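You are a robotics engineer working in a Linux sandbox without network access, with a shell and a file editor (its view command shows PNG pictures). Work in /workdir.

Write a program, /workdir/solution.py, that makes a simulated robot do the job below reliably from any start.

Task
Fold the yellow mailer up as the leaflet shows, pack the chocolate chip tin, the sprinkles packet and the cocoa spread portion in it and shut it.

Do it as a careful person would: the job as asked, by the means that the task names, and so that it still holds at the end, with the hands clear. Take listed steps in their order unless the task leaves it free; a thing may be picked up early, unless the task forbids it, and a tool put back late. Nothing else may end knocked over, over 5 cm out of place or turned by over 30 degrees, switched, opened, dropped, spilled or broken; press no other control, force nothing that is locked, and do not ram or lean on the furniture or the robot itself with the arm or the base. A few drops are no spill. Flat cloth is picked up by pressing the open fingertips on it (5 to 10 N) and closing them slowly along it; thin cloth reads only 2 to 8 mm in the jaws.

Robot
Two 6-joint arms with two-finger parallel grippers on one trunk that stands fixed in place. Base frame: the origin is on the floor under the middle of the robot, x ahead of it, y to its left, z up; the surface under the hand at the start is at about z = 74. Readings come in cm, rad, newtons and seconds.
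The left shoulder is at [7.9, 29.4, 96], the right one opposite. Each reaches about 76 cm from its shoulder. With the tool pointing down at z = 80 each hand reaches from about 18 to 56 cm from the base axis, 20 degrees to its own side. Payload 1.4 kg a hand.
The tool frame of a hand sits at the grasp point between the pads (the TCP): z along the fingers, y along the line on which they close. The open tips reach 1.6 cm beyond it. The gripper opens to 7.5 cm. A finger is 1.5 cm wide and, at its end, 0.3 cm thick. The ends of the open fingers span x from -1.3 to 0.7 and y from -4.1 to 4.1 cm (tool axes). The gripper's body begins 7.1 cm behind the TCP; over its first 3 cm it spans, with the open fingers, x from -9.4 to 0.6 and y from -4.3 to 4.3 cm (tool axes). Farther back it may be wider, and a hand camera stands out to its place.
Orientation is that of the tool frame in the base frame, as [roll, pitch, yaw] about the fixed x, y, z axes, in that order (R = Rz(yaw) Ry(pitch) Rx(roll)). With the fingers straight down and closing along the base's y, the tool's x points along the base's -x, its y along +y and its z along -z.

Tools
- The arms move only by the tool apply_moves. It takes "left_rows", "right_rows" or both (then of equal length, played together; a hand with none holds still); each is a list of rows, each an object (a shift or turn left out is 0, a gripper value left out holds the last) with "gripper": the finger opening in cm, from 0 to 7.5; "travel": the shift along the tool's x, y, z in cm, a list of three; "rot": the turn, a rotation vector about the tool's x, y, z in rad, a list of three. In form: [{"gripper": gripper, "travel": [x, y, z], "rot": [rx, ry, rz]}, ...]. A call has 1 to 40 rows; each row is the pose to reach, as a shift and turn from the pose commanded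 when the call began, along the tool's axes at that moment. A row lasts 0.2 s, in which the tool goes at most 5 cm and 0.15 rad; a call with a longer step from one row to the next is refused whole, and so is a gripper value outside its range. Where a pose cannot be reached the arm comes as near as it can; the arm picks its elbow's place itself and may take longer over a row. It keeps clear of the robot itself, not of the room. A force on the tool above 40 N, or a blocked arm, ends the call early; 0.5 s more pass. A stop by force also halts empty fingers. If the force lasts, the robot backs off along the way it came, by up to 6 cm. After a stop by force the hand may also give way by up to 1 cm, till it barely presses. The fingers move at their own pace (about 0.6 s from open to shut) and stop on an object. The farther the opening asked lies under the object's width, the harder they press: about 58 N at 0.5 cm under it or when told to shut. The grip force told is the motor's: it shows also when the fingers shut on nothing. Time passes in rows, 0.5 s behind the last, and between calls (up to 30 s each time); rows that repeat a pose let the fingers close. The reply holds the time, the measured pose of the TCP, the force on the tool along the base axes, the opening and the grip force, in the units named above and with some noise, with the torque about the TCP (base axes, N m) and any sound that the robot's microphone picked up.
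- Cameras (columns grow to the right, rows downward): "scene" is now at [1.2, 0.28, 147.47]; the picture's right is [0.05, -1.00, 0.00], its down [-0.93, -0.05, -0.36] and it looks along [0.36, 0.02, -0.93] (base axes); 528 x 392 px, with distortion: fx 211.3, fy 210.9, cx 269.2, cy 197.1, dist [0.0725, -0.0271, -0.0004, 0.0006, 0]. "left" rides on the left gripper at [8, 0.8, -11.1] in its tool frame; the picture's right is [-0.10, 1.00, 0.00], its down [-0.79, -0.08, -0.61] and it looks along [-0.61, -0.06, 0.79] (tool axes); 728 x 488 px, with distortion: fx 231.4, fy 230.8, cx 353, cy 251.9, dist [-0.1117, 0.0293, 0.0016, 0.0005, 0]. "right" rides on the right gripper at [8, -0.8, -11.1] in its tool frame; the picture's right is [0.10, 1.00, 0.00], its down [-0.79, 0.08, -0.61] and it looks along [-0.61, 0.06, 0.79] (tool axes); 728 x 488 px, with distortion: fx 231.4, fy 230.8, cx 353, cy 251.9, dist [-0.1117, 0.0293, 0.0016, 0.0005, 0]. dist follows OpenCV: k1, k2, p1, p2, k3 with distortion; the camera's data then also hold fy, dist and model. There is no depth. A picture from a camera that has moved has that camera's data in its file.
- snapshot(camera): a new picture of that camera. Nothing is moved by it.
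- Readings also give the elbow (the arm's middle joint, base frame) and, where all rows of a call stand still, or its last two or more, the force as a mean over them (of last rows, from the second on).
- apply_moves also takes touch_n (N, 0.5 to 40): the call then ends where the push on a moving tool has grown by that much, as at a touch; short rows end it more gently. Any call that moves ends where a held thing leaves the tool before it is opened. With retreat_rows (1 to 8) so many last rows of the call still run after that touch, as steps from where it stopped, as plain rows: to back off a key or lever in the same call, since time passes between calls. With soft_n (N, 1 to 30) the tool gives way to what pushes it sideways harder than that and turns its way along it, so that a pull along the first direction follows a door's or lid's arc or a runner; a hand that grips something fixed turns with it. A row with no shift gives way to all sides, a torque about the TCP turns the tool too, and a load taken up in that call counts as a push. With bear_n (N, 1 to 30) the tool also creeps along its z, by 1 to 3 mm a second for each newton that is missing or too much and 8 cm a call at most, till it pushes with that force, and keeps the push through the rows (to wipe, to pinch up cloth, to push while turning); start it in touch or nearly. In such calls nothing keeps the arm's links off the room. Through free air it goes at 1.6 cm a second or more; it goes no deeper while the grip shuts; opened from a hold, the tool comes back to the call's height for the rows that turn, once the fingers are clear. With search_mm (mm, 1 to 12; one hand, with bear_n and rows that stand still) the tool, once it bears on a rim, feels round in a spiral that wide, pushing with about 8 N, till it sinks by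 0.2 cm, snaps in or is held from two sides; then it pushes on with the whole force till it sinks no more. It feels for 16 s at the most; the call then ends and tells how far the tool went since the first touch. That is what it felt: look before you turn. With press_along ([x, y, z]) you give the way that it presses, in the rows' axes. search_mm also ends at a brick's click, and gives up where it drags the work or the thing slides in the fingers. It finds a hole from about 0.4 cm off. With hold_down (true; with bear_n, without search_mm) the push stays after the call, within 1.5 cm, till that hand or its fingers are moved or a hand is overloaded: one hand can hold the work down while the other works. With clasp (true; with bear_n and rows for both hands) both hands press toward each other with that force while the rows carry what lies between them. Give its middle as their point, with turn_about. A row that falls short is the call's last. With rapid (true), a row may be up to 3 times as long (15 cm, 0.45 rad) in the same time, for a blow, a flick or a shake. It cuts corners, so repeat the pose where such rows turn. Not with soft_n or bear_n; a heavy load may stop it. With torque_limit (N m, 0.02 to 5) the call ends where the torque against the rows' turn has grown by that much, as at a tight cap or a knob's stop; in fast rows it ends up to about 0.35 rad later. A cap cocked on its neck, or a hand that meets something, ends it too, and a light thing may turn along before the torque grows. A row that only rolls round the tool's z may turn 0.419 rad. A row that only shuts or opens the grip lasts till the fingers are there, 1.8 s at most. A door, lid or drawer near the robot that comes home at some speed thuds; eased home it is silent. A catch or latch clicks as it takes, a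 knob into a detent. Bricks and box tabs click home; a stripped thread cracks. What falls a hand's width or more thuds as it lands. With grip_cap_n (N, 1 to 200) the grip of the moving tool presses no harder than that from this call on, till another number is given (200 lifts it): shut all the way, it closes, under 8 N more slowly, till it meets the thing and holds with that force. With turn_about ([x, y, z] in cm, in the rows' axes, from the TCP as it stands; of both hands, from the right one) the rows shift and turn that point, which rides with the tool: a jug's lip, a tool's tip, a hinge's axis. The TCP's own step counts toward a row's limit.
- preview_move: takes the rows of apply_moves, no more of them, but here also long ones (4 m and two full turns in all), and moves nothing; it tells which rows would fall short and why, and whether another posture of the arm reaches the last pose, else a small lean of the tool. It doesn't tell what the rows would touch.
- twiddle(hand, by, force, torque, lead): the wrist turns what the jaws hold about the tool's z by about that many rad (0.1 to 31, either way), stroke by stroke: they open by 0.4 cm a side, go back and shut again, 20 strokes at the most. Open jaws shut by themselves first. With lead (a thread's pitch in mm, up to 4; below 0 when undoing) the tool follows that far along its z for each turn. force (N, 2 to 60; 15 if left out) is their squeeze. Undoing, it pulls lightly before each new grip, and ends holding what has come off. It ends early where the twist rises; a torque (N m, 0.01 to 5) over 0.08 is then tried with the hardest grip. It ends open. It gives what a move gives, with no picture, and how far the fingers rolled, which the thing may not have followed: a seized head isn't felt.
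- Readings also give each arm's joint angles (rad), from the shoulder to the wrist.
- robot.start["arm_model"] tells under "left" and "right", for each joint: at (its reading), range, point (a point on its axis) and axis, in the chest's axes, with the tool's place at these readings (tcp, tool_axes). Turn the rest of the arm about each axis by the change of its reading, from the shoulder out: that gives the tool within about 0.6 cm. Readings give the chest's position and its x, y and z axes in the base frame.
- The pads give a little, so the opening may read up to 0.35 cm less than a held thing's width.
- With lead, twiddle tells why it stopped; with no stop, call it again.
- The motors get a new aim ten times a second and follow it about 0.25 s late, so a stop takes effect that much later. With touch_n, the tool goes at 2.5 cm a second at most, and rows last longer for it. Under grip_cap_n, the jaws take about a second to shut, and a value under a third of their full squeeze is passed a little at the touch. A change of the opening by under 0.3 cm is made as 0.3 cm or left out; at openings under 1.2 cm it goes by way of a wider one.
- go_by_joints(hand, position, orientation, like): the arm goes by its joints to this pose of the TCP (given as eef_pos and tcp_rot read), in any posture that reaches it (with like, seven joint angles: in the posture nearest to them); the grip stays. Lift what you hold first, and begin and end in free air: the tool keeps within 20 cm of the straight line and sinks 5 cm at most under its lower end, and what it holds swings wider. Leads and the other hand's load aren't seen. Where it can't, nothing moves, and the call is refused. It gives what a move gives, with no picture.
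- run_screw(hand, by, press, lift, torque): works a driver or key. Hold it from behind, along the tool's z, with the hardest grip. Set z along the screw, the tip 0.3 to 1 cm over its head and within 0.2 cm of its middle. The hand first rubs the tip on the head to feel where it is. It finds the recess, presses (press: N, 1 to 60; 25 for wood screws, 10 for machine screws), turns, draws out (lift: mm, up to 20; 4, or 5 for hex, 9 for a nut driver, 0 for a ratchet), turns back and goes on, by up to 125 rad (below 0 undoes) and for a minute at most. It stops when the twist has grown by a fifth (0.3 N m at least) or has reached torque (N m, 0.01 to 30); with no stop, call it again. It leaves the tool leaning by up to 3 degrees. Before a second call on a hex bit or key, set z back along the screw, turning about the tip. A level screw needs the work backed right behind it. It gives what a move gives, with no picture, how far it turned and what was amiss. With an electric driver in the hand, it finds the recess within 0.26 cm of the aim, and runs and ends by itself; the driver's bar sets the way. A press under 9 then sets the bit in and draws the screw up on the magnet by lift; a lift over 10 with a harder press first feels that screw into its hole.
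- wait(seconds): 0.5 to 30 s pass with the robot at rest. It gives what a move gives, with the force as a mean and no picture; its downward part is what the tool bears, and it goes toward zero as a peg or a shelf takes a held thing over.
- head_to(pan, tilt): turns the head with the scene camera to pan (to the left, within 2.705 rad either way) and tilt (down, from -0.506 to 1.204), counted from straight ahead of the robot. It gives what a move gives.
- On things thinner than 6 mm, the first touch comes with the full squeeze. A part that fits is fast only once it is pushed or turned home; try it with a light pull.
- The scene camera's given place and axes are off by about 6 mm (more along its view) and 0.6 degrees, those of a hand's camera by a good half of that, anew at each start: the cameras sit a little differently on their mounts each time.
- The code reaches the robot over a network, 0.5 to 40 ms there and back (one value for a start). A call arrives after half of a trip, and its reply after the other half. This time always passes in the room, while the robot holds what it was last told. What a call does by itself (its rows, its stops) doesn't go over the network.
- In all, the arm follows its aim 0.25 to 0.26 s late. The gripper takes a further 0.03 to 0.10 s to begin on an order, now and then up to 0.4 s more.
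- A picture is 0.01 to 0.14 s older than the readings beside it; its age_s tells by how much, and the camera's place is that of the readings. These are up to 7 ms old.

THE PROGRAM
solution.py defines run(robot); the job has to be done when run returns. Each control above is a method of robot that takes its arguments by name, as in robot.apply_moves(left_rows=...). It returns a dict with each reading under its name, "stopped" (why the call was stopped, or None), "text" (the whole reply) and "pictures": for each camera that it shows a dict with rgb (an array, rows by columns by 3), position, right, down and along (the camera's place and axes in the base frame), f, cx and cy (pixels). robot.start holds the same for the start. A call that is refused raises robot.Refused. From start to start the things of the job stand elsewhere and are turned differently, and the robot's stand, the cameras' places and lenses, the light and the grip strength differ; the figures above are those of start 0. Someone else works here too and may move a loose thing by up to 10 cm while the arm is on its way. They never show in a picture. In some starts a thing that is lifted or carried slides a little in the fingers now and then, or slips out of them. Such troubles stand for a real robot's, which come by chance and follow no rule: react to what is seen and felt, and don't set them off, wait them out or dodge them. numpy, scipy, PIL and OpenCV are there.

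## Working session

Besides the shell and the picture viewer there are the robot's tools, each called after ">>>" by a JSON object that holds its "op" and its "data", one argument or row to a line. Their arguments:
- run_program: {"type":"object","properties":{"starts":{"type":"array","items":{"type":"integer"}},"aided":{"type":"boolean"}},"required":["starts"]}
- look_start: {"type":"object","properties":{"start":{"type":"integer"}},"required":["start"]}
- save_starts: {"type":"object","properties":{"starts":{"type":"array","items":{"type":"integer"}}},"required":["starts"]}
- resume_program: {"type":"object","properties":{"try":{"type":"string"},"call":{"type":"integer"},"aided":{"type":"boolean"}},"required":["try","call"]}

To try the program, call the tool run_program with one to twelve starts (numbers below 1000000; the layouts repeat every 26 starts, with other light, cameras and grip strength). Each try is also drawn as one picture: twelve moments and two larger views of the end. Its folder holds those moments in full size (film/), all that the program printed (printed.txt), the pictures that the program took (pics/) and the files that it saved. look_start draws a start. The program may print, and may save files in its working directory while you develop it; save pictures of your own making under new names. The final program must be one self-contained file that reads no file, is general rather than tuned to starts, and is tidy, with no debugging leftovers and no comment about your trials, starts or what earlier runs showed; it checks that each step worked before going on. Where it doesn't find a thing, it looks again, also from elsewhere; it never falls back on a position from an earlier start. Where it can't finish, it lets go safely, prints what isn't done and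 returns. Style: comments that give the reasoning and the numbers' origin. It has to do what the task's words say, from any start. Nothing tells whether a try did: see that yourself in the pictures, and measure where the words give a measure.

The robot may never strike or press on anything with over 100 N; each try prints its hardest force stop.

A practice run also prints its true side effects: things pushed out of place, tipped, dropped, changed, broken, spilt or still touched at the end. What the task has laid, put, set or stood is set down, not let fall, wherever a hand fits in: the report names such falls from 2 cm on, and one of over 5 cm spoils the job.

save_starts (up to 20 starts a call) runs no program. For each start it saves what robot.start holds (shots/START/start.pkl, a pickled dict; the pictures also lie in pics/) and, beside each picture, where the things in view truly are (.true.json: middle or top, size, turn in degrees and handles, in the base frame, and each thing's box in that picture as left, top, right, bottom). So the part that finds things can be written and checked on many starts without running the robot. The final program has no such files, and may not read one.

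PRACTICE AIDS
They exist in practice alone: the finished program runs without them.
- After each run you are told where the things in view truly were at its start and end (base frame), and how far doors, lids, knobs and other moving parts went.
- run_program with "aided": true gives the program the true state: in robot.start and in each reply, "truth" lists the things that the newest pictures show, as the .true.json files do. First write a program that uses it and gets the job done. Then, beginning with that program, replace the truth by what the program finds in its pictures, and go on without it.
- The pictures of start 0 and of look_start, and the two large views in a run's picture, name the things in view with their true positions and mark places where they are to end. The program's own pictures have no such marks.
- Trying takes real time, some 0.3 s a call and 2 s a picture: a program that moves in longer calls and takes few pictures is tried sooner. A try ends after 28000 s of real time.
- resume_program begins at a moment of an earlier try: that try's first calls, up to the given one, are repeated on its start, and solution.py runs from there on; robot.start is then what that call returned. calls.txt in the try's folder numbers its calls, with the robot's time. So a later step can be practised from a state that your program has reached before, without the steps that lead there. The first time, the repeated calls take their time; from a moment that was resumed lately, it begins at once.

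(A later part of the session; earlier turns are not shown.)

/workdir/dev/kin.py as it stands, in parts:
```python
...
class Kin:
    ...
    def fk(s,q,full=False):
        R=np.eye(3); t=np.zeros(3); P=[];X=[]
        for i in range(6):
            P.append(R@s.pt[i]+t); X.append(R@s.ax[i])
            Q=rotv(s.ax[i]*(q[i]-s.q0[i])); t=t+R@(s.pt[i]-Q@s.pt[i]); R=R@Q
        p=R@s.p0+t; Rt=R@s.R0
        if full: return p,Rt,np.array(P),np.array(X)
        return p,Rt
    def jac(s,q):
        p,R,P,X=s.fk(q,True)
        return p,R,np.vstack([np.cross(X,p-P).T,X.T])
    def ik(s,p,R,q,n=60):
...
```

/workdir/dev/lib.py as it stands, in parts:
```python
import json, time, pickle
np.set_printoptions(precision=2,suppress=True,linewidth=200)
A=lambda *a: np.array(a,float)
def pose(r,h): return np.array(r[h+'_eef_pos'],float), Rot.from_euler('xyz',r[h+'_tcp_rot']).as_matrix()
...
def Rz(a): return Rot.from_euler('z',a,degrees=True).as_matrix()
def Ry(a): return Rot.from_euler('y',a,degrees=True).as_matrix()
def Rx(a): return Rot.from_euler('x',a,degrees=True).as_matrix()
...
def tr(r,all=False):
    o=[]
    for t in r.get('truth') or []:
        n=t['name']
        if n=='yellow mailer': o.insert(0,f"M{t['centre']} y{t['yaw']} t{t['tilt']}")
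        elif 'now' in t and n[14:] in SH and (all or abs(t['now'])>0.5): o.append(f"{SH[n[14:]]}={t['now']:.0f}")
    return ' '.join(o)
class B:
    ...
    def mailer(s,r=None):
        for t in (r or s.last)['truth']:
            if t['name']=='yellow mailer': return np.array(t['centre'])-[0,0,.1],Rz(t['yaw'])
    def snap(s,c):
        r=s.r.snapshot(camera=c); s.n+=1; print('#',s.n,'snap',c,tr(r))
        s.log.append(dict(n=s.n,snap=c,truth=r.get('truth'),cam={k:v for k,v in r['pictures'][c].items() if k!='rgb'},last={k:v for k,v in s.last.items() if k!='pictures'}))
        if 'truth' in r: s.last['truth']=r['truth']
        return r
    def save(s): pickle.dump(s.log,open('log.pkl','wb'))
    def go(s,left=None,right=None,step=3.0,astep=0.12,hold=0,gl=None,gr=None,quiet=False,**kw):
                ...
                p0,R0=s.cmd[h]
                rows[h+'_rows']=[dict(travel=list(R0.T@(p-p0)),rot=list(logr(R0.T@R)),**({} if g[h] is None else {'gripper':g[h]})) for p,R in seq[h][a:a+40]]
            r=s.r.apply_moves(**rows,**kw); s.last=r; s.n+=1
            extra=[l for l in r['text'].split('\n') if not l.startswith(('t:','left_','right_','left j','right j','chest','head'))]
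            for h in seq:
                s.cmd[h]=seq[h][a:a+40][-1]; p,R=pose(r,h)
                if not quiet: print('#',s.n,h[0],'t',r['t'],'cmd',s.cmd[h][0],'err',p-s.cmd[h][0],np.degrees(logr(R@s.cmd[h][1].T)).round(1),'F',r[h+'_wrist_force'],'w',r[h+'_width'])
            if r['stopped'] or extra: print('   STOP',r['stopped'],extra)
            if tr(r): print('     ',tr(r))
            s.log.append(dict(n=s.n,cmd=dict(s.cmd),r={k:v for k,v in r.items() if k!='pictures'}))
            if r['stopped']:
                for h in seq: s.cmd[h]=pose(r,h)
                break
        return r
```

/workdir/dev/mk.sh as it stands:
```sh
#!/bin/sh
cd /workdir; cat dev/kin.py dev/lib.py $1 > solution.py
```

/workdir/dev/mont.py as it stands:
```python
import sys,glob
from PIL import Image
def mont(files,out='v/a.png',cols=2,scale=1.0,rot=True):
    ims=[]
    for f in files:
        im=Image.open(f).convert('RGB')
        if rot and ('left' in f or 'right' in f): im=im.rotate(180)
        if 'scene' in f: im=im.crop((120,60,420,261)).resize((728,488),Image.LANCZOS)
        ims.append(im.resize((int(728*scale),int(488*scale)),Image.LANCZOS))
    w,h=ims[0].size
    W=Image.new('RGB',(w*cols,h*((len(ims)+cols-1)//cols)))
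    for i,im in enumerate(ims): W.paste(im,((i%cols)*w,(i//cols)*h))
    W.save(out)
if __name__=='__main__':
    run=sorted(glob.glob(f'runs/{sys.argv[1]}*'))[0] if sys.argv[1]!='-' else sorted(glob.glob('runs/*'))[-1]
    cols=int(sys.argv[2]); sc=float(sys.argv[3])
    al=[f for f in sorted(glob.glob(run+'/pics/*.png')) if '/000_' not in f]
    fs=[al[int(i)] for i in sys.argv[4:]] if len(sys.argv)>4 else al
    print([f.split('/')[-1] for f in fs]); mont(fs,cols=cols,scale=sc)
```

View /workdir/v/a.png

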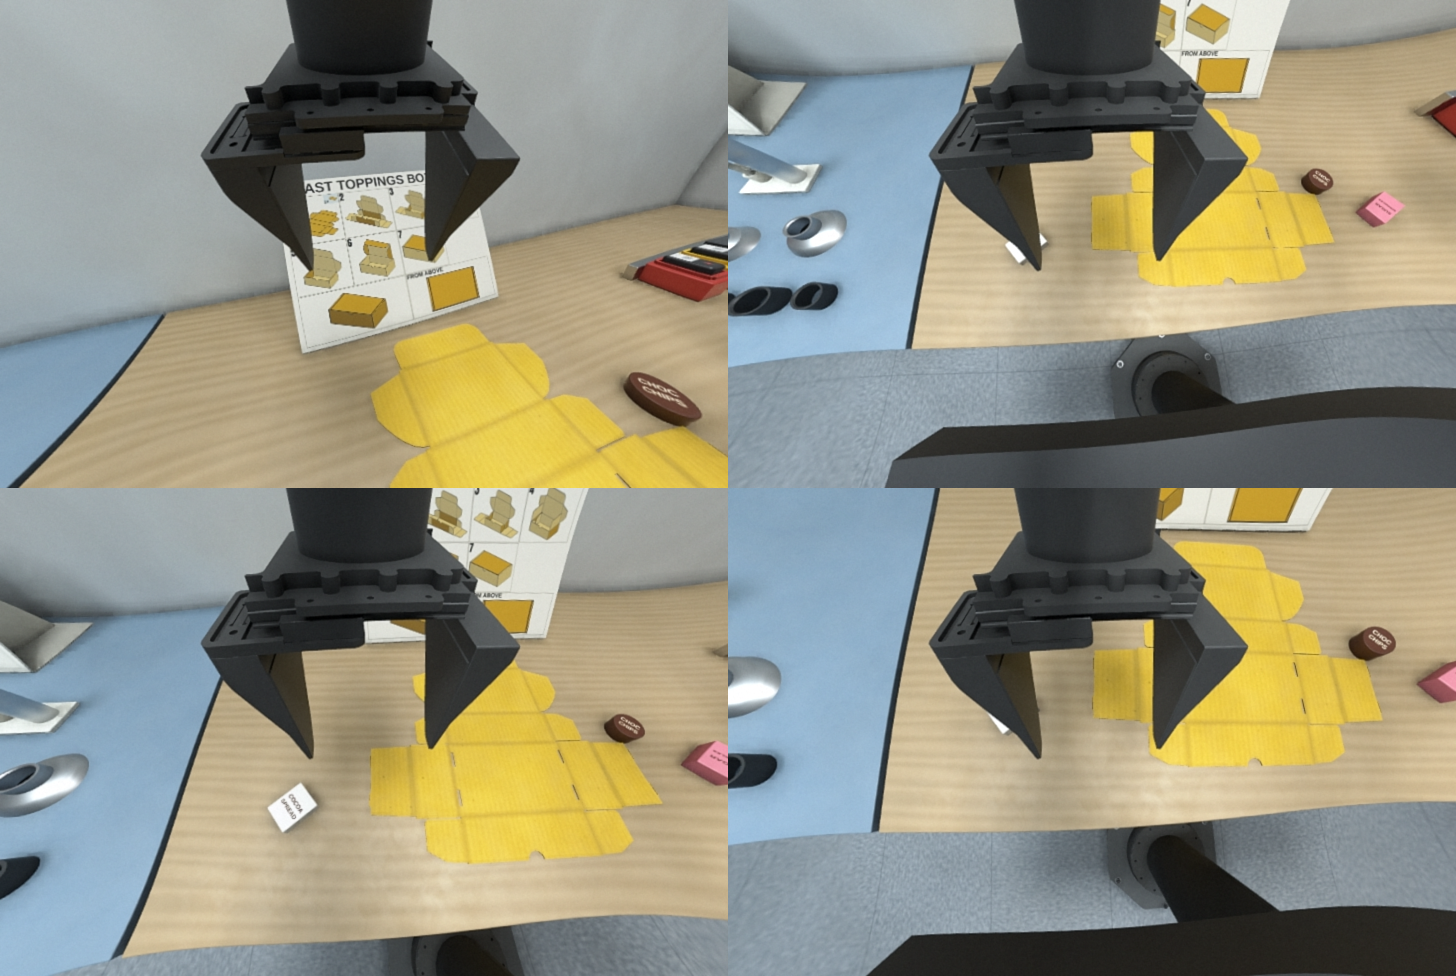

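```bash
cd /workdir; cat > dev/t2.py <<'EOF'
exec(open('dev/kin.py').read()); exec(open('dev/lib.py').read())
st=pickle.load(open('shots/0/start.pkl','rb')); k=Kin(st,'left')
def ok(p,R):
    az=np.arctan2(p[1]-30,p[0]-6)
    for r6 in (0,1.5,-1.5):
        q,e=k.ik(p,R,[-az,.6,1.3,1.2,1.57,r6])
        if e<.05: return q
for name,R in [('down',D),('fwd30',Ry(-30)@D),('yaw-90',Rz(-90)@D),('yaw+60',Rz(60)@D),('tilt to -y 45',Rx(-45)@D),('tilt to +y 30',Rx(30)@D),('back20',Ry(20)@D),('yaw-90 back30',Ry(30)@Rz(-90)@D),('yaw-90 fwd45',Ry(-45)@Rz(-90)@D)]:
    print(name)
    for y in (20,10,0,-10,-20):
        xs=[x for x in range(14,80,2) if ok(A(x,y,76),R) is not None]
        print('   y',y,(xs[0],xs[-1]) if xs else None,end='')
    print()
EOF
python3 dev/t2.py
python3 - <<'EOF'
import re
s=open('/workdir/dev/lib.py').read()
s=s.replace("if r['stopped']:\n                for h in seq: s.cmd[h]=pose(r,h)","if r['stopped'] or 'out of reach' in r['text']:\n                for h in seq: s.cmd[h]=pose(r,h)")
s=s.replace("import json, time, pickle","import json, time, pickle, sys\nif 'run_' not in sys.argv[0] and 'dev/' in sys.argv[0]: pass\nelse:\n    _f=open('out.txt','w',buffering=1); _p=print\n    def print(*a,**k): _p(*a,file=_f,**k)")
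open('/workdir/dev/lib.py','w').write(s)
EOF
```

```text
down
   y 20 (14, 54)   y 10 (14, 50)   y 0 (14, 44)   y -10 (14, 36)   y -20 (14, 20)
fwd30
   y 20 (18, 66)   y 10 (14, 62)   y 0 (14, 58)   y -10 (14, 50)   y -20 (14, 34)
yaw-90
   y 20 (14, 56)   y 10 (14, 52)   y 0 (14, 46)   y -10 (14, 34)   y -20 None
yaw+60
   y 20 (14, 56)   y 10 (14, 54)   y 0 (22, 50)   y -10 (28, 42)   y -20 None
tilt to -y 45
   y 20 (14, 54)   y 10 (14, 54)   y 0 (14, 54)   y -10 (14, 50)   y -20 (14, 44)
tilt to +y 30
   y 20 (14, 50)   y 10 (14, 42)   y 0 (14, 32)   y -10 None   y -20 None
back20
   y 20 (14, 44)   y 10 (14, 42)   y 0 (14, 36)   y -10 (14, 28)   y -20 None
yaw-90 back30
   y 20 (14, 42)   y 10 (14, 38)   y 0 (14, 32)   y -10 (14, 22)   y -20 None
yaw-90 fwd45
   y 20 (14, 74)   y 10 (14, 70)   y 0 (14, 64)   y -10 (14, 54)   y -20 None
```

```bash
cd /workdir; cat > dev/e3.py <<'EOF'
def tip(p,R,loc): return (np.array(p,float)-R@np.array(loc,float),R)
def run(robot):
    b=B(robot)
    b.go((A(35,35,100.),D),(A(35,-35,100.),D)); b.snap('scene')
    c,M=b.mailer(); W=lambda u,v,z: c+M@A(u,v,z)
    # gripper close-ups
    b.go((A(38,8,88.),D),gl=0)
    b.go(right=(A(38,-6,94.),Rz(85)@Ry(-45)@D)); b.snap('right')
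    b.go((A(38,8,88.),Rz(-90)@D),gl=0); b.snap('right')
    b.go((A(38,8,88.),Rz(-90)@D),gl=5,hold=4); b.snap('right')
    b.go((A(38,28,90.),D),gl=7.5)
    Rr=Rz(40)@Ry(-25)@D
    b.go(right=tip(W(-3,0,3),Rr,(0,0,1.6)),gr=0)
    for z in (1,0,-.5,-1,-1.5,-2):
        b.go(right=tip(W(-3,0,z),Rr,(0,0,1.6)),hold=2)
    Rl=Rz(-3)@Rx(-55)@D; L=(-.3,4.05,1.6)
    b.go(tip(W(-24,0,3),Rl,L))
    for z in (1,0,-.5,-1):
        b.go(tip(W(-24,0,z),Rl,L),hold=2)
    b.snap('left'); b.snap('right')
    for u in (-23,-22,-21,-20,-19,-18):
        b.go(tip(W(u,0,-1),Rl,L),step=.3,hold=1)
    b.snap('left'); b.snap('right')
    b.save()
EOF
dev/mk.sh dev/e3.py
```

```text
(no output)
```

>>> {"op": "run_program", "data": {
  "starts": [4],
  "aided": true
}}

```text
start 4: the program ran to its end; ended at 40 s after 32 calls; force stops 0; side effects: tb box is still touched; tb box left inner is still touched; picture: runs/006_start4/film.png
truly, at the start (base frame, cm): yellow mailer middle [42.9, 2.3, 74.1], turned -93.0 degrees; chocolate chip tin middle [49.0, -20.5, 75.1], turned -142.0 degrees; yellow mailer inside top [43.3, 2.3, 74.2], turned -93.0 degrees; sprinkles packet middle [42.1, -30.5, 75.0], turned 30.0 degrees; cocoa spread portion middle [40.4, 35.2, 74.9], turned -142.0 degrees; yellow mailer right front ear middle [33.8, -9.0, 74.1], turned to -0.0 degrees (shut 90.0, open 0.0); yellow mailer right wall top middle [42.0, -13.5, 74.1], turned to 0.0 degrees (shut 90.0, open 0.0); yellow mailer right outer wall middle [42.2, -10.2, 74.1], turned to -0.0 degrees (shut 90.0, open 0.0); yellow mailer right inner wall middle [41.8, -16.6, 74.1], turned to 0.0 degrees (shut 90.0, open 0.0); yellow mailer left front ear middle [35.1, 14.6, 74.1],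 turned to -0.0 degrees (shut 90.0, open 0.0); yellow mailer front wall middle [34.3, 2.8, 74.1], turned to 0.0 degrees (shut 90.0, open 0.0); yellow mailer left outer wall middle [43.6, 14.9, 74.1], turned to -0.0 degrees (shut 90.0, open 0.0); yellow mailer left wall top middle [43.8, 18.2, 74.1], turned to 0.0 degrees (shut 90.0, open 0.0); yellow mailer left inner wall middle [44.0, 21.3, 74.1], turned to 0.0 degrees (shut 90.0, open 0.0); yellow mailer right back ear middle [50.7, -9.9, 74.1], turned to 0.0 degrees (shut 90.0, open 0.0); yellow mailer back wall middle [51.5, 1.9, 74.1], turned to -0.0 degrees (shut 90.0, open 0.0)
truly, at the end (base frame, cm): yellow mailer middle [43.3, 0.3, 74.1], turned -93.0 degrees; yellow mailer inside top [43.7, 0.2, 74.2], turned -93.0 degrees; sprinkles packet middle [42.1, -30.5, 75.0], turned 30.0 degrees; cocoa spread portion middle [40.4, 35.2, 74.9], turned -142.0 degrees; yellow mailer left inner wall middle [44.3, 19.3, 74.1], turned to 0.0 degrees (shut 90.0, open 0.0); yellow mailer left wall top middle [44.1, 16.1, 74.1], turned to -0.0 degrees (shut 90.0, open 0.0); yellow mailer left outer wall middle [43.9, 12.8, 74.1], turned to 0.0 degrees (shut 90.0, open 0.0); yellow mailer back wall middle [51.9, -0.2, 74.1], turned to 0.0 degrees (shut 90.0, open 0.0); yellow mailer front wall middle [34.7, 0.7, 74.1], turned to 0.0 degrees (shut 90.0, open 0.0); yellow mailer left back ear middle [52.3, 11.6, 74.1], turned to 0.0 degrees (shut 90.0, open 0.0); yellow mailer left front ear middle [35.5, 12.5, 74.1], turned to 0.0 degrees (shut 90.0, open 0.0); yellow mailer right outer wall middle [42.6, -12.3, 74.1], turned to 0.0 degrees (shut 90.0, open 0.0); yellow mailer lid middle [60.4, -0.6, 74.1], turned to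 -0.0 degrees (shut 90.0, open 0.0); yellow mailer right back ear middle [51.1, -12.0, 74.1], turned to 0.0 degrees (shut 90.0, open 0.0); yellow mailer left lid wing middle [61.1, 10.4, 74.1], turned to 0.0 degrees (shut 90.0, open 0.0); yellow mailer right front ear middle [34.2, -11.1, 74.1], turned to 0.0 degrees (shut 90.0, open 0.0)
truly, parts that move: yellow mailer right front ear turns from 90 (shut) to 0 (open) degrees: -0 at the start, -0 to -0 on the way, 0 at the end; yellow mailer right wall top turns from 90 (shut) to 0 (open) degrees: 0 at the start, 0 to 0 on the way, 0 at the end; yellow mailer right outer wall turns from 90 (shut) to 0 (open) degrees: -0 at the start, -0 to -0 on the way, 0 at the end; yellow mailer right inner wall turns from 90 (shut) to 0 (open) degrees: 0 at the start, 0 to 0 on the way, 0 at the end; yellow mailer left front ear turns from 90 (shut) to 0 (open) degrees: -0 at the start, -0 to -0 on the way, 0 at the end; yellow mailer front wall turns from 90 (shut) to 0 (open) degrees: 0 at the start, 0 to 0 on the way, 0 at the end; yellow mailer left outer wall turns from 90 (shut) to 0 (open) degrees: -0 at the start, -0 to -0 on the way, 0 at the end; yellow mailer left wall top turns from 90 (shut) to 0 (open) degrees: 0 at the start, 0 to 0 on the way, -0 at the end
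```

```bash
cd /workdir; cat $(ls -d runs/* | tail -1)/out.txt; python3 dev/mont.py - 2 1 1 2 3 6
```

```text
# 1 l t 2.4 cmd [ 35.  35. 100.] err [-0.08 -0.19  0.1 ] [ 0.7 -0.3 -0.1] F [-1.8, 0.4, -1.2] w 7.5
# 1 r t 2.4 cmd [ 35. -35. 100.] err [-0.14  0.25 -0.13] [-0.5 -0.2  0. ] F [-3.4, 1.0, -2.1] w 7.5
      M[42.9, 2.3, 74.1] y-93.0 t0
# 2 snap scene M[42.9, 2.3, 74.1] y-93.0 t0
# 3 l t 4.9 cmd [38.  8. 88.] err [-0.06  0.27  0.24] [ 0.2 -0.  -0. ] F [-4.0, 2.9, -1.1] w 0.0
      M[42.9, 2.3, 74.1] y-93.0 t0
# 4 r t 8.3 cmd [38. -6. 94.] err [ 0.24 -0.39  0.55] [-0.2 -0.3 -0.8] F [-2.8, -0.2, 0.7] w 7.5
      M[42.9, 2.3, 74.1] y-93.0 t0
# 5 snap right M[42.9, 2.3, 74.1] y-93.0 t0
# 6 l t 11.2 cmd [38.  8. 88.] err [ 0.01  0.2  -0.54] [ 0.8  0.5 23.2] F [1.6, 0.6, 0.6] w 0.0
   STOP None ['left hand out of reach, approached as far as the arm can: row 11 (row 11: the arm would meet the other arm; short by 0.0 cm and 0.052 rad)']
      M[42.9, 2.3, 74.1] y-93.0 t0
# 7 snap right M[42.9, 2.3, 74.1] y-93.0 t0
# 8 l t 12.0 cmd [38.  8. 88.] err [ 0.02  0.14 -0.45] [ 0.6  0.5 23.1] F [2.3, -0.2, -1.4] w 5.06
   STOP None ['left hand out of reach, approached as far as the arm can: row 1 (row 1: the arm would meet the other arm; short by 0.1 cm and 0.105 rad)']
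      M[42.9, 2.3, 74.1] y-93.0 t0
# 9 snap right M[42.9, 2.3, 74.1] y-93.0 t0
# 10 l t 14.6 cmd [38. 28. 90.] err [ 0.27 -0.23 -0.08] [ 0.  -0.2 -1.4] F [1.0, 0.1, 0.0] w 7.46
      M[42.9, 2.3, 74.1] y-93.0 t0
# 11 r t 16.7 cmd [42.54  4.86 78.45] err [ 0.15 -0.2   0.54] [ 0.5 -0.3  0.2] F [-3.2, -2.2, 0.1] w 0.0
      M[42.9, 2.3, 74.1] y-93.0 t0
# 12 r t 17.8 cmd [42.54  4.86 76.45] err [0.22 0.03 0.85] [ 0.4 -0.2  0.2] F [1.0, -0.4, 1.1] w 0.0
      M[42.9, 2.3, 74.1] y-93.0 t0
# 13 r t 19.0 cmd [42.54  4.86 75.45] err [0.29 0.1  0.87] [ 0.4 -0.2  0.2] F [0.8, 0.3, 0.5] w 0.0
      M[42.9, 2.3, 74.1] y-93.0 t0
# 14 r t 20.1 cmd [42.54  4.86 74.95] err [0.36 0.16 1.18] [ 0.6 -0.3  0.2] F [-0.8, -0.6, 1.3] w 0.0
      M[42.9, 2.4, 74.1] y-93.0 t0
# 15 r t 21.2 cmd [42.54  4.86 74.45] err [0.41 0.2  1.63] [ 0.8 -0.5  0.2] F [0.3, -0.6, 2.0] w 0.0
      M[42.9, 2.4, 74.1] y-93.0 t0
# 16 r t 22.4 cmd [42.54  4.86 73.95] err [0.55 0.35 2.1 ] [ 1.  -0.7  0.2] F [-1.6, -1.5, 4.9] w 0.0
      M[43.0, 2.5, 74.1] y-93.0 t0
# 17 r t 23.5 cmd [42.54  4.86 73.45] err [0.57 0.36 2.56] [ 1.1 -0.8  0.2] F [-3.0, -3.1, 8.5] w 0.0
      M[43.0, 2.5, 74.1] y-93.0 t0
# 18 l t 25.9 cmd [43.8  25.27 81.24] err [ 0.1  -0.42  0.48] [ 0.4 -0.9 -0.9] F [-3.4, -1.5, -0.3] w 7.46
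      M[43.0, 2.5, 74.1] y-93.0 t0
# 19 l t 27.0 cmd [43.8  25.27 79.24] err [ 0.06 -0.38  0.67] [ 0.3 -0.4 -0.9] F [-1.8, -0.3, 0.4] w 7.46
      M[43.0, 2.5, 74.1] y-93.0 t0
# 20 l t 28.1 cmd [43.8  25.27 78.24] err [-0.01 -0.37  0.57] [ 0.3 -0.2 -0.9] F [-1.6, -0.7, 0.0] w 7.46
      M[43.0, 2.5, 74.1] y-93.0 t0
# 21 l t 29.3 cmd [43.8  25.27 77.74] err [-0.01 -0.39  0.56] [ 0.3 -0.3 -0.9] F [-2.2, -0.6, 1.5] w 7.46
      M[43.0, 2.5, 74.1] y-93.0 t0
# 22 l t 30.4 cmd [43.8  25.27 77.24] err [ 0.09 -0.39  0.79] [ 0.3 -0.4 -0.9] F [-2.3, -0.3, 2.0] w 7.44
      M[43.0, 2.5, 74.1] y-93.0 t0
# 23 snap left M[43.0, 2.5, 74.1] y-93.0 t0
# 24 snap right M[43.0, 2.5, 74.1] y-93.0 t0
# 25 l t 32.0 cmd [43.75 24.27 77.24] err [0.28 0.23 0.81] [ 0.1 -0.  -0.1] F [2.4, 3.0, 2.0] w 7.44
      M[43.0, 2.5, 74.1] y-93.0 t0
# 26 l t 33.5 cmd [43.7  23.27 77.24] err [0.4  0.84 0.83] [ 0.1 -0.3  0.7] F [2.4, 4.9, 3.7] w 7.44
      M[43.0, 2.5, 74.1] y-93.0 t0
# 27 l t 35.1 cmd [43.65 22.28 77.24] err [0.54 1.03 0.85] [ 0.4 -0.7  0.8] F [2.4, 5.3, 2.7] w 7.46
      M[43.0, 2.5, 74.1] y-93.0 t0
# 28 l t 36.6 cmd [43.59 21.28 77.24] err [0.65 1.42 0.83] [ 1.1 -0.8  1.1] F [1.6, 7.2, 3.0] w 7.44
      M[43.1, 2.0, 74.1] y-93.0 t0
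# 29 l t 38.1 cmd [43.54 20.28 77.24] err [0.79 1.55 0.85] [ 1.5 -0.9  1.2] F [2.1, 8.1, 4.2] w 7.46
      M[43.2, 1.2, 74.1] y-93.0 t0
# 30 l t 39.7 cmd [43.49 19.28 77.24] err [0.89 1.6  0.85] [ 1.6 -1.   1.3] F [1.9, 6.8, 2.7] w 7.46
      M[43.3, 0.3, 74.1] y-93.0 t0
# 31 snap left M[43.3, 0.3, 74.1] y-93.0 t0
# 32 snap right M[43.3, 0.3, 74.1] y-93.0 t0
['006_right.png', '008_right.png', '010_right.png', '037_left.png']
```

View /workdir/v/a.png

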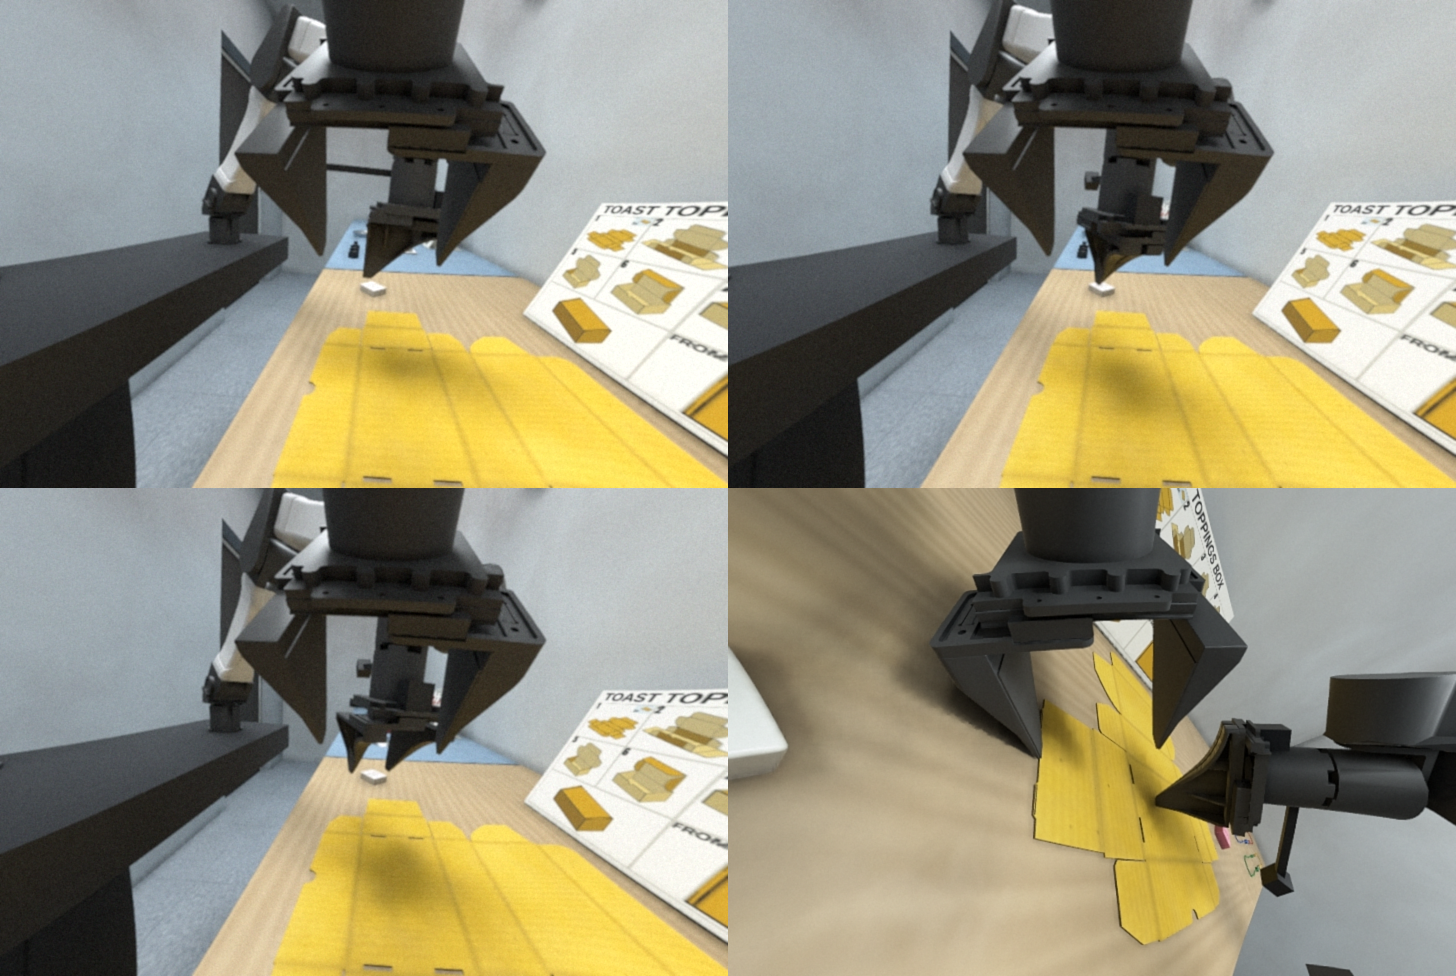

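```bash
cd /workdir; cat > dev/e4.py <<'EOF'
def tip(p,R,loc): return (np.array(p,float)-R@np.array(loc,float),R)
def run(robot):
    b=B(robot)
    b.go((A(35,35,100.),D),(A(35,-35,100.),D),quiet=True); b.snap('scene')
    c,M=b.mailer(); W=lambda u,v,z: c+M@A(u,v,z)
    Rr=Rz(40)@Ry(-15)@D
    b.go(right=[tip(W(2,-2,3),Rr,(0,0,1.6))],gr=0,quiet=True)
    b.go(right=tip(W(2,-2,-2.5),Rr,(0,0,1.6)),hold=2,step=1)
    Rl=Rz(-3)@Rx(-30)@D; L=(-.3,4.05,1.6)
    b.go(tip(W(-24,0,3),Rl,L),quiet=True)
    b.go(tip(W(-24,0,-1),Rl,L),hold=2,step=1)
    c,M=b.mailer()
    b.go(tip(W(-21,0,-1),Rl,L),step=.3,hold=1)
    for u,z in ((-20.8,-.3),(-20.6,.4),(-20.4,1.1),(-20,2),(-19,3),(-18,3.5),(-16,3.5),(-14,3.5),(-12,3.5),(-10,3.5),(-12,3.5),(-14,3.5),(-16,3.5),(-18,3.5),(-22,3.5)):
        b.go(tip(W(u,0,z),Rl,L),step=.5)
        if u==-20: b.snap('left')
    b.r.wait(seconds=5); b.snap('left')
    b.save()
EOF
dev/mk.sh dev/e4.py
```

```text
(no output)
```

>>> {"op": "run_program", "data": {
  "starts": [4],
  "aided": true
}}

```text
start 4: the program ran to its end; ended at 41 s after 25 calls; force stops 0; side effects: tb box is still touched; picture: runs/007_start4/film.png
truly, at the start (base frame, cm): yellow mailer middle [42.9, 2.3, 74.1], turned -93.0 degrees; chocolate chip tin middle [49.0, -20.5, 75.1], turned -142.0 degrees; yellow mailer inside top [43.3, 2.3, 74.2], turned -93.0 degrees; sprinkles packet middle [42.1, -30.5, 75.0], turned 30.0 degrees; cocoa spread portion middle [40.4, 35.2, 74.9], turned -142.0 degrees; yellow mailer right front ear middle [33.8, -9.0, 74.1], turned to -0.0 degrees (shut 90.0, open 0.0); yellow mailer right wall top middle [42.0, -13.5, 74.1], turned to 0.0 degrees (shut 90.0, open 0.0); yellow mailer right outer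 wall middle [42.2, -10.2, 74.1], turned to -0.0 degrees (shut 90.0, open 0.0); yellow mailer right inner wall middle [41.8, -16.6, 74.1], turned to 0.0 degrees (shut 90.0, open 0.0); yellow mailer left front ear middle [35.1, 14.6, 74.1], turned to -0.0 degrees (shut 90.0, open 0.0); yellow mailer front wall middle [34.3, 2.8, 74.1], turned to 0.0 degrees (shut 90.0, open 0.0); yellow mailer left outer wall middle [43.6, 14.9, 74.1], turned to -0.0 degrees (shut 90.0, open 0.0); yellow mailer left wall top middle [43.8, 18.2, 74.1], turned to 0.0 degrees (shut 90.0, open 0.0); yellow mailer left inner wall middle [44.0, 21.3, 74.1], turned to 0.0 degrees (shut 90.0, open 0.0); yellow mailer right back ear middle [50.7, -9.9, 74.1], turned to 0.0 degrees (shut 90.0, open 0.0); yellow mailer back wall middle [51.5, 1.9, 74.1], turned to -0.0 degrees (shut 90.0, open 0.0)
truly, at the end (base frame, cm): yellow mailer middle [42.9, 2.4, 74.1], turned -93.0 degrees; chocolate chip tin middle [49.0, -20.5, 75.1], turned -142.0 degrees; yellow mailer inside top [43.3, 2.3, 74.2], turned -93.0 degrees; cocoa spread portion middle [40.4, 35.2, 74.9], turned -142.0 degrees; yellow mailer left inner wall middle [44.0, 21.3, 74.1], turned to 0.0 degrees (shut 90.0, open 0.0); yellow mailer front wall middle [34.4, 2.8, 74.1], turned to 0.0 degrees (shut 90.0, open 0.0); yellow mailer left wall top middle [43.8, 18.2, 74.1], turned to -0.0 degrees (shut 90.0, open 0.0); yellow mailer left outer wall middle [43.6, 14.9, 74.1], turned to 0.0 degrees (shut 90.0, open 0.0); yellow mailer right outer wall middle [42.2, -10.2, 74.1], turned to 0.0 degrees (shut 90.0, open 0.0); yellow mailer back wall middle [51.5, 1.9, 74.1], turned to -0.0 degrees (shut 90.0, open 0.0); yellow mailer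 right front ear middle [33.8, -9.0, 74.1], turned to 0.0 degrees (shut 90.0, open 0.0); yellow mailer left front ear middle [35.1, 14.6, 74.1], turned to 0.0 degrees (shut 90.0, open 0.0); yellow mailer left back ear middle [52.0, 13.7, 74.1], turned to 0.0 degrees (shut 90.0, open 0.0); yellow mailer right wall top middle [42.0, -13.4, 74.1], turned to -0.0 degrees (shut 90.0, open 0.0); yellow mailer right back ear middle [50.7, -9.9, 74.1], turned to 0.0 degrees (shut 90.0, open 0.0); yellow mailer right inner wall middle [41.8, -16.6, 74.1], turned to -0.0 degrees (shut 90.0, open 0.0)
truly, parts that move: yellow mailer right front ear turns from 90 (shut) to 0 (open) degrees: -0 at the start, -0 to -0 on the way, 0 at the end; yellow mailer right wall top turns from 90 (shut) to 0 (open) degrees: 0 at the start, 0 to 0 on the way, -0 at the end; yellow mailer right outer wall turns from 90 (shut) to 0 (open) degrees: -0 at the start, -0 to -0 on the way, 0 at the end; yellow mailer right inner wall turns from 90 (shut) to 0 (open) degrees: 0 at the start, 0 to 0 on the way, -0 at the end; yellow mailer left front ear turns from 90 (shut) to 0 (open) degrees: -0 at the start, -0 to -0 on the way, 0 at the end; yellow mailer front wall turns from 90 (shut) to 0 (open) degrees: 0 at the start, 0 to 0 on the way, 0 at the end; yellow mailer left outer wall turns from 90 (shut) to 0 (open) degrees: -0 at the start, -0 to -0 on the way, 0 at the end; yellow mailer left wall top turns from 90 (shut) to 0 (open) degrees: 0 at the start, 0 to 0 on the way, -0 at the end
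```

```bash
cd /workdir; cat $(ls -d runs/* | tail -1)/out.txt; python3 dev/mont.py - 2 .8 1 2
```

```text
      M[42.9, 2.3, 74.1] y-93.0 t0
# 2 snap scene M[42.9, 2.3, 74.1] y-93.0 t0
      M[42.9, 2.3, 74.1] y-93.0 t0
# 4 r t 7.9 cmd [40.48  0.14 73.05] err [0.32 0.22 2.85] [ 0.6 -0.2 -0.5] F [-2.8, -1.9, 9.8] w 0.0
      M[42.9, 2.3, 74.1] y-93.0 t0
      M[42.9, 2.3, 74.1] y-93.0 t0
# 6 l t 11.9 cmd [43.71 23.58 76.41] err [0.38 0.35 0.86] [ 0.5 -0.8 -0. ] F [0.5, 0.8, 7.1] w 7.48
      M[42.9, 2.3, 74.1] y-93.0 t0
# 7 l t 14.7 cmd [43.56 20.58 76.41] err [0.75 1.99 0.77] [ 3.1 -1.1  1.2] F [2.5, 4.9, 5.2] w 7.5
      M[42.9, 2.4, 74.1] y-93.0 t0
# 8 l t 15.6 cmd [43.55 20.38 77.11] err [0.59 0.98 0.24] [ 1.9 -1.2  0. ] F [0.9, 2.2, 2.7] w 7.5
      M[42.9, 2.4, 74.1] y-93.0 t0
# 9 l t 16.5 cmd [43.54 20.18 77.81] err [ 0.57  1.14 -0.38] [ 2.  -1.   0.2] F [2.3, 2.4, 0.6] w 7.5
      M[42.9, 2.4, 74.1] y-93.0 t0
# 10 l t 17.5 cmd [43.53 19.98 78.51] err [ 0.04  0.45 -0.61] [ 1.   0.1 -0.2] F [2.7, 0.7, -0.8] w 7.5
      M[42.9, 2.4, 74.1] y-93.0 t0
# 11 l t 18.4 cmd [43.51 19.58 79.41] err [-0.13  0.46 -0.79] [ 0.9  0.5 -0.1] F [-0.1, 0.8, -0.6] w 7.5
      M[42.9, 2.4, 74.1] y-93.0 t0
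# 12 snap left M[42.9, 2.4, 74.1] y-93.0 t0
# 13 l t 19.6 cmd [43.45 18.59 80.41] err [-0.01  0.42 -0.65] [ 0.9  0.2 -0.1] F [1.9, 0.4, -0.9] w 7.5
      M[42.9, 2.4, 74.1] y-93.0 t0
# 14 l t 20.7 cmd [43.4  17.59 80.91] err [-0.08  0.49 -0.75] [ 0.9  0.4 -0. ] F [1.2, -0.3, -1.2] w 7.5
      M[42.9, 2.4, 74.1] y-93.0 t0
# 15 l t 22.2 cmd [43.3  15.59 80.91] err [-0.18  0.42 -0.58] [0.8 0.6 0. ] F [1.2, 1.1, -1.0] w 7.5
      M[42.9, 2.4, 74.1] y-93.0 t0
# 16 l t 23.8 cmd [43.19 13.59 80.91] err [-0.2   0.38 -0.57] [ 0.7  0.8 -0. ] F [1.2, 0.4, -0.8] w 7.5
      M[42.9, 2.4, 74.1] y-93.0 t0
# 17 l t 25.3 cmd [43.09 11.6  80.91] err [-0.46  0.44 -0.5 ] [ 0.6  1.1 -0. ] F [-1.6, 0.5, -1.1] w 7.5
      M[42.9, 2.4, 74.1] y-93.0 t0
# 18 l t 26.9 cmd [42.98  9.6  80.91] err [-0.28  0.55 -0.21] [ 0.2  0.6 -0. ] F [-1.6, 1.0, 0.2] w 7.5
      M[42.9, 2.4, 74.1] y-93.0 t0
# 19 l t 28.4 cmd [43.09 11.6  80.91] err [ 0.08 -0.01 -0.28] [ 0.3 -0.  -0. ] F [-0.8, -0.1, 0.1] w 7.5
      M[42.9, 2.4, 74.1] y-93.0 t0
# 20 l t 29.9 cmd [43.19 13.59 80.91] err [ 0.23 -0.01 -0.34] [ 0.5 -0.   0.1] F [1.1, -0.1, -0.4] w 7.5
      M[42.9, 2.4, 74.1] y-93.0 t0
# 21 l t 31.5 cmd [43.3  15.59 80.91] err [ 0.12  0.09 -0.46] [0.8 0.2 0.1] F [2.1, -0.4, -0.6] w 7.5
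      M[42.9, 2.4, 74.1] y-93.0 t0
# 22 l t 33.0 cmd [43.4  17.59 80.91] err [ 0.04  0.12 -0.52] [ 0.8  0.1 -0. ] F [1.6, -0.1, -0.6] w 7.5
      M[42.9, 2.4, 74.1] y-93.0 t0
# 23 l t 35.3 cmd [43.61 21.58 80.91] err [-0.2   0.18 -0.2 ] [ 0.9  0.4 -0. ] F [-2.0, 0.4, -0.5] w 7.5
      M[42.9, 2.4, 74.1] y-93.0 t0
# 24 snap left M[42.9, 2.4, 74.1] y-93.0 t0
['014_left.png', '031_left.png']
```

View /workdir/v/a.png

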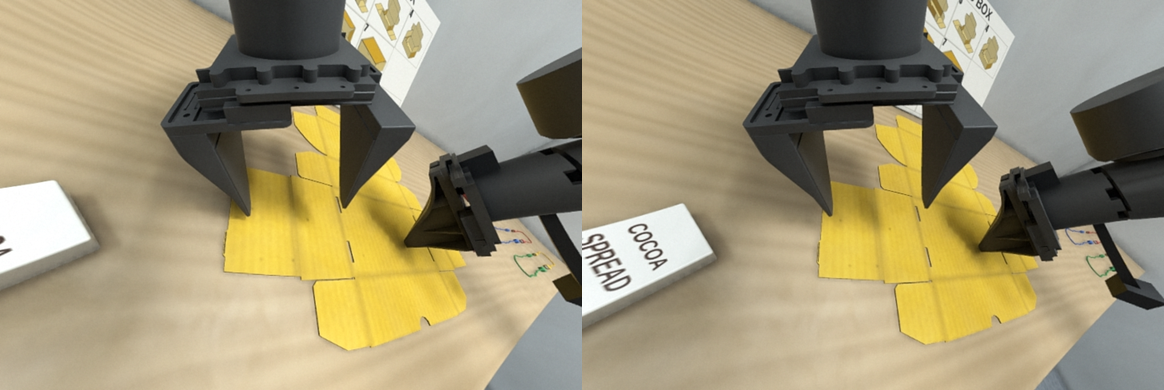

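```bash
cd /workdir; cat > dev/t3.py <<'EOF'
exec(open('dev/kin.py').read()); exec(open('dev/lib.py').read())
st=pickle.load(open('shots/4/start.pkl','rb')); K={h:Kin(st,h) for h in('left','right')}
E=[];T=[]
for run in ('006','007'):
  for l in pickle.load(open(f'runs/{run}_start4/log.pkl','rb')):
    if 'cmd' not in l or 'out of reach' in l['r']['text']: continue
    for h in K:
        r=l['r']; q=np.array(r[h+'_joint angles'])[[0,1,3,4,5,6]]
        qc,e=K[h].ik(*l['cmd'][h],q); qm,e2=K[h].ik(*pose(r,h),q)
        p,R,J=K[h].jac(q); J[:3]/=100
        tau=J.T@np.r_[r[h+'_wrist_force'],r[h+'_moment']]
        E.append(qm-qc);T.append(tau)
        if run=='007' and h=='left': print(l['n'],np.degrees(qm-qc),tau,np.degrees(qm-q))
E=np.array(E);T=np.array(T)
for j in range(6):
    a=np.polyfit(E[:,j],T[:,j],1); print(j,a,np.std(T[:,j]-np.polyval(a,E[:,j])),np.std(T[:,j]))
EOF
python3 dev/t3.py
```

```text
1 [ 0.59 -0.7   0.7  -0.38  0.62  0.5 ] [-0.23  0.28  0.74  0.47  0.15 -0.01] [ 0.02  0.04 -0.12  0.07 -0.08  0.02]
3 [ 0.55 -0.7   0.69 -0.37  0.62  0.51] [ 0.05  0.22  0.64  0.39 -0.05  0.02] [-0.02  0.05 -0.13  0.08 -0.08  0.03]
4 [ 0.56 -0.7   0.7  -0.37  0.62  0.53] [ 0.17  0.36  0.9   0.53 -0.1   0.05] [-0.01  0.05 -0.12  0.08 -0.08  0.05]
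5 [-0.21 -0.86  0.85  0.06  0.58 -0.22] [ 0.03  0.17  0.56  0.41  0.07 -0.03] [ 0.12 -0.03 -0.06  0.03  0.04  0.07]
6 [-0.28 -1.13 -0.55  0.98  0.51 -0.31] [-0.31 -2.74 -1.41  0.16 -0.11  0.07] [ 0.05  0.15 -0.19  0.14 -0.03 -0.02]
7 [-1.76 -1.27 -1.03  1.56  3.07 -0.66] [-2.07 -2.41 -1.82 -0.38  0.66 -0.11] [-0.02  0.01 -0.06 -0.03 -0.01  0.1 ]
8 [-0.66 -0.44 -0.8   0.47  1.98 -0.74] [-0.9  -1.17 -0.78 -0.1   0.28 -0.06] [ 0.09 -0.01 -0.08  0.04 -0.01 -0.01]
9 [-0.9   0.38 -0.66 -0.31  1.99 -0.76] [-1.09 -0.7  -0.98 -0.54  0.45 -0.14] [ 0.    0.   -0.06 -0.01 -0.    0.  ]
10 [-0.25  0.84 -0.31 -0.16  0.98 -0.55] [-0.48 -0.21 -0.84 -0.63  0.21 -0.09] [ 0.01 -0.04 -0.1   0.02 -0.04 -0.06]
11 [-0.28  1.06 -0.12 -0.14  0.92 -0.47] [-0.31  0.23  0.14 -0.    0.23 -0.03] [ 0.   -0.   -0.03  0.02  0.01 -0.09]
13 [-0.25  0.79 -0.06 -0.26  0.91 -0.44] [-0.33 -0.01 -0.53 -0.48  0.25 -0.08] [ 0.01  0.14 -0.18  0.23  0.01 -0.05]
14 [-0.36  0.87  0.12 -0.32  0.83 -0.46] [-0.04  0.21 -0.25 -0.35  0.12 -0.03] [ 0.04  0.06 -0.06  0.02 -0.04 -0.06]
15 [-0.28  0.7   0.05  0.16  0.72 -0.32] [-0.53  0.22 -0.16 -0.25  0.29 -0.1 ] [-0.   -0.03  0.06 -0.11 -0.03  0.08]
16 [-0.25  0.77 -0.04  0.33  0.55 -0.36] [-0.32  0.15 -0.2  -0.24  0.19 -0.04] [-0.    0.02 -0.06  0.08 -0.02  0.01]
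17 [-0.31  0.4   0.54  0.44  0.33 -0.41] [ 0.12  0.66  0.77  0.32  0.1  -0.07] [ 0.05 -0.05  0.02 -0.01  0.01  0.09]
18 [-0.59 -0.02  0.61  0.4  -0.05 -0.69] [-0.02  0.18  0.55  0.37  0.02 -0.07] [ 0.06  0.02 -0.07  0.07 -0.06  0.01]
19 [ 0.08  0.46 -0.23 -0.2   0.29  0.04] [ 0.14  0.09  0.25  0.18 -0.01  0.04] [ 0.03  0.01 -0.06  0.04 -0.03  0.03]
20 [ 0.12  0.74 -0.66 -0.1   0.53  0.21] [-0.16 -0.02 -0.3  -0.26  0.13  0.  ] [-0.03 -0.01  0.01 -0.07 -0.04 -0.  ]
21 [ 0.09  0.79 -0.49 -0.09  0.73  0.17] [-0.17 -0.15 -0.67 -0.53  0.09 -0.01] [ 0.08  0.06 -0.08  0.04 -0.02  0.12]
22 [ 0.1   0.67 -0.13 -0.36  0.79  0.07] [-0.17 -0.05 -0.47 -0.4   0.13 -0.02] [ 0.1   0.03 -0.03 -0.08  0.04  0.01]
23 [ 0.08 -0.03  0.31  0.02  0.93  0.11] [-0.02  0.45  0.74  0.38  0.16 -0.01] [ 0.07 -0.01 -0.07  0.05  0.06  0.11]
0 [57.19 -0.1 ] 0.44191209476963417 0.7053672126690163
1 [61.39 -0.07] 0.781851327338406 1.7521920224152265
2 [61.94  0.18] 0.42695491528613333 0.8703333437795675
3 [7.3  0.05] 0.40203905425052616 0.4504000739478814
4 [10.21  0.03] 0.12113473279972417 0.16468696421824938
5 [ 3.91 -0.  ] 0.04882634928526347 0.0577787038435383
```

```bash
cd /workdir; cat >> dev/lib.py <<'EOF'
KP=A(80,80,80,10,10,10)
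def tip(p,R,loc): return (np.array(p,float)-R@np.array(loc,float),R)
def push(b,h,ps,loc,F):
    "commanded pose that gives force F (N, on the world) at tool point loc when the tool is at ps"
    k=b.k[h]; q,e=k.ik(*ps,b.q(h))
    if e>.1: print('IK FAIL',h,e)
    p,R,J=k.jac(q); J[:3]/=100; F=np.array(F,float)
    return k.fk(q+J.T@np.r_[F,np.cross(R@np.array(loc)/100,F)]/KP)
def loc(b,h,L):
    c,M=b.mailer(); p,R=pose(b.last,h); return M.T@(p+R@np.array(L)-c)
EOF
sed -i 's/if tr(r): print/if tr(r) and not quiet: print/' dev/lib.py
cat > dev/e5.py <<'EOF'
def run(robot):
    b=B(robot)
    b.go((A(35,35,100.),D),(A(35,-35,100.),D),quiet=True); b.snap('scene')
    c,M=b.mailer(); W=lambda u,v,z: c+M@A(u,v,z)
    Rr=Rz(40)@Ry(-5)@D; T=(0,0,1.6)
    b.go(right=[tip(W(4,-2,3),Rr,T)],gr=0,quiet=True)
    b.go(right=tip(W(4,-2,0),Rr,T),step=1,quiet=True)
    b.go(right=push(b,'right',tip(W(4,-2,.2),Rr,T),T,(0,0,-20)),hold=2,step=1)
    V=[('o30',Rx(-30)@D,7.5,(-.3,3.9,1.6)),('o55',Rx(-55)@D,7.5,(-.3,3.9,1.6)),('o65',Rx(-65)@D,7.5,(-.3,3.9,1.6)),('o10',Rx(-10)@D,7.5,(-.3,3.9,1.6)),('c0',D,0,(-.3,0,1.6)),('c45',Rx(-45)@D,0,(-.3,0,1.6)),('cx30',Rz(-90)@Ry(-30)@D,0,(0,0,1.6))]
    for name,R,g,L in V:
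        R=Rz(-3)@R; c,M=b.mailer()
        b.go(tip(W(-23,0,3),R,L),quiet=True,gl=g)
        P=lambda u,z,fu,fz: push(b,'left',tip(W(u,0,z),R,L),L,M@A(fu,0,fz))
        b.go(P(-23,0,0,-4),step=1,quiet=True); print(name,loc(b,'left',L))
        for u,z,fu,fz in((-22,0,8,-3),(-22,0,8,0),(-22,.3,7,2),(-22,.7,7,2),(-22,1.2,7,2)):
            b.go(P(u,z,fu,fz),step=.3,quiet=True); print('   ',loc(b,'left',L),b.last['left_wrist_force'],tr(b.last))
            if z==0 and fz==0: b.snap('left'); b.snap('scene')
        b.go(tip(W(-24,0,2),R,L),quiet=True); print('  after',tr(b.last))
    b.save()
EOF
dev/mk.sh dev/e5.py
```

```text
(no output)
```

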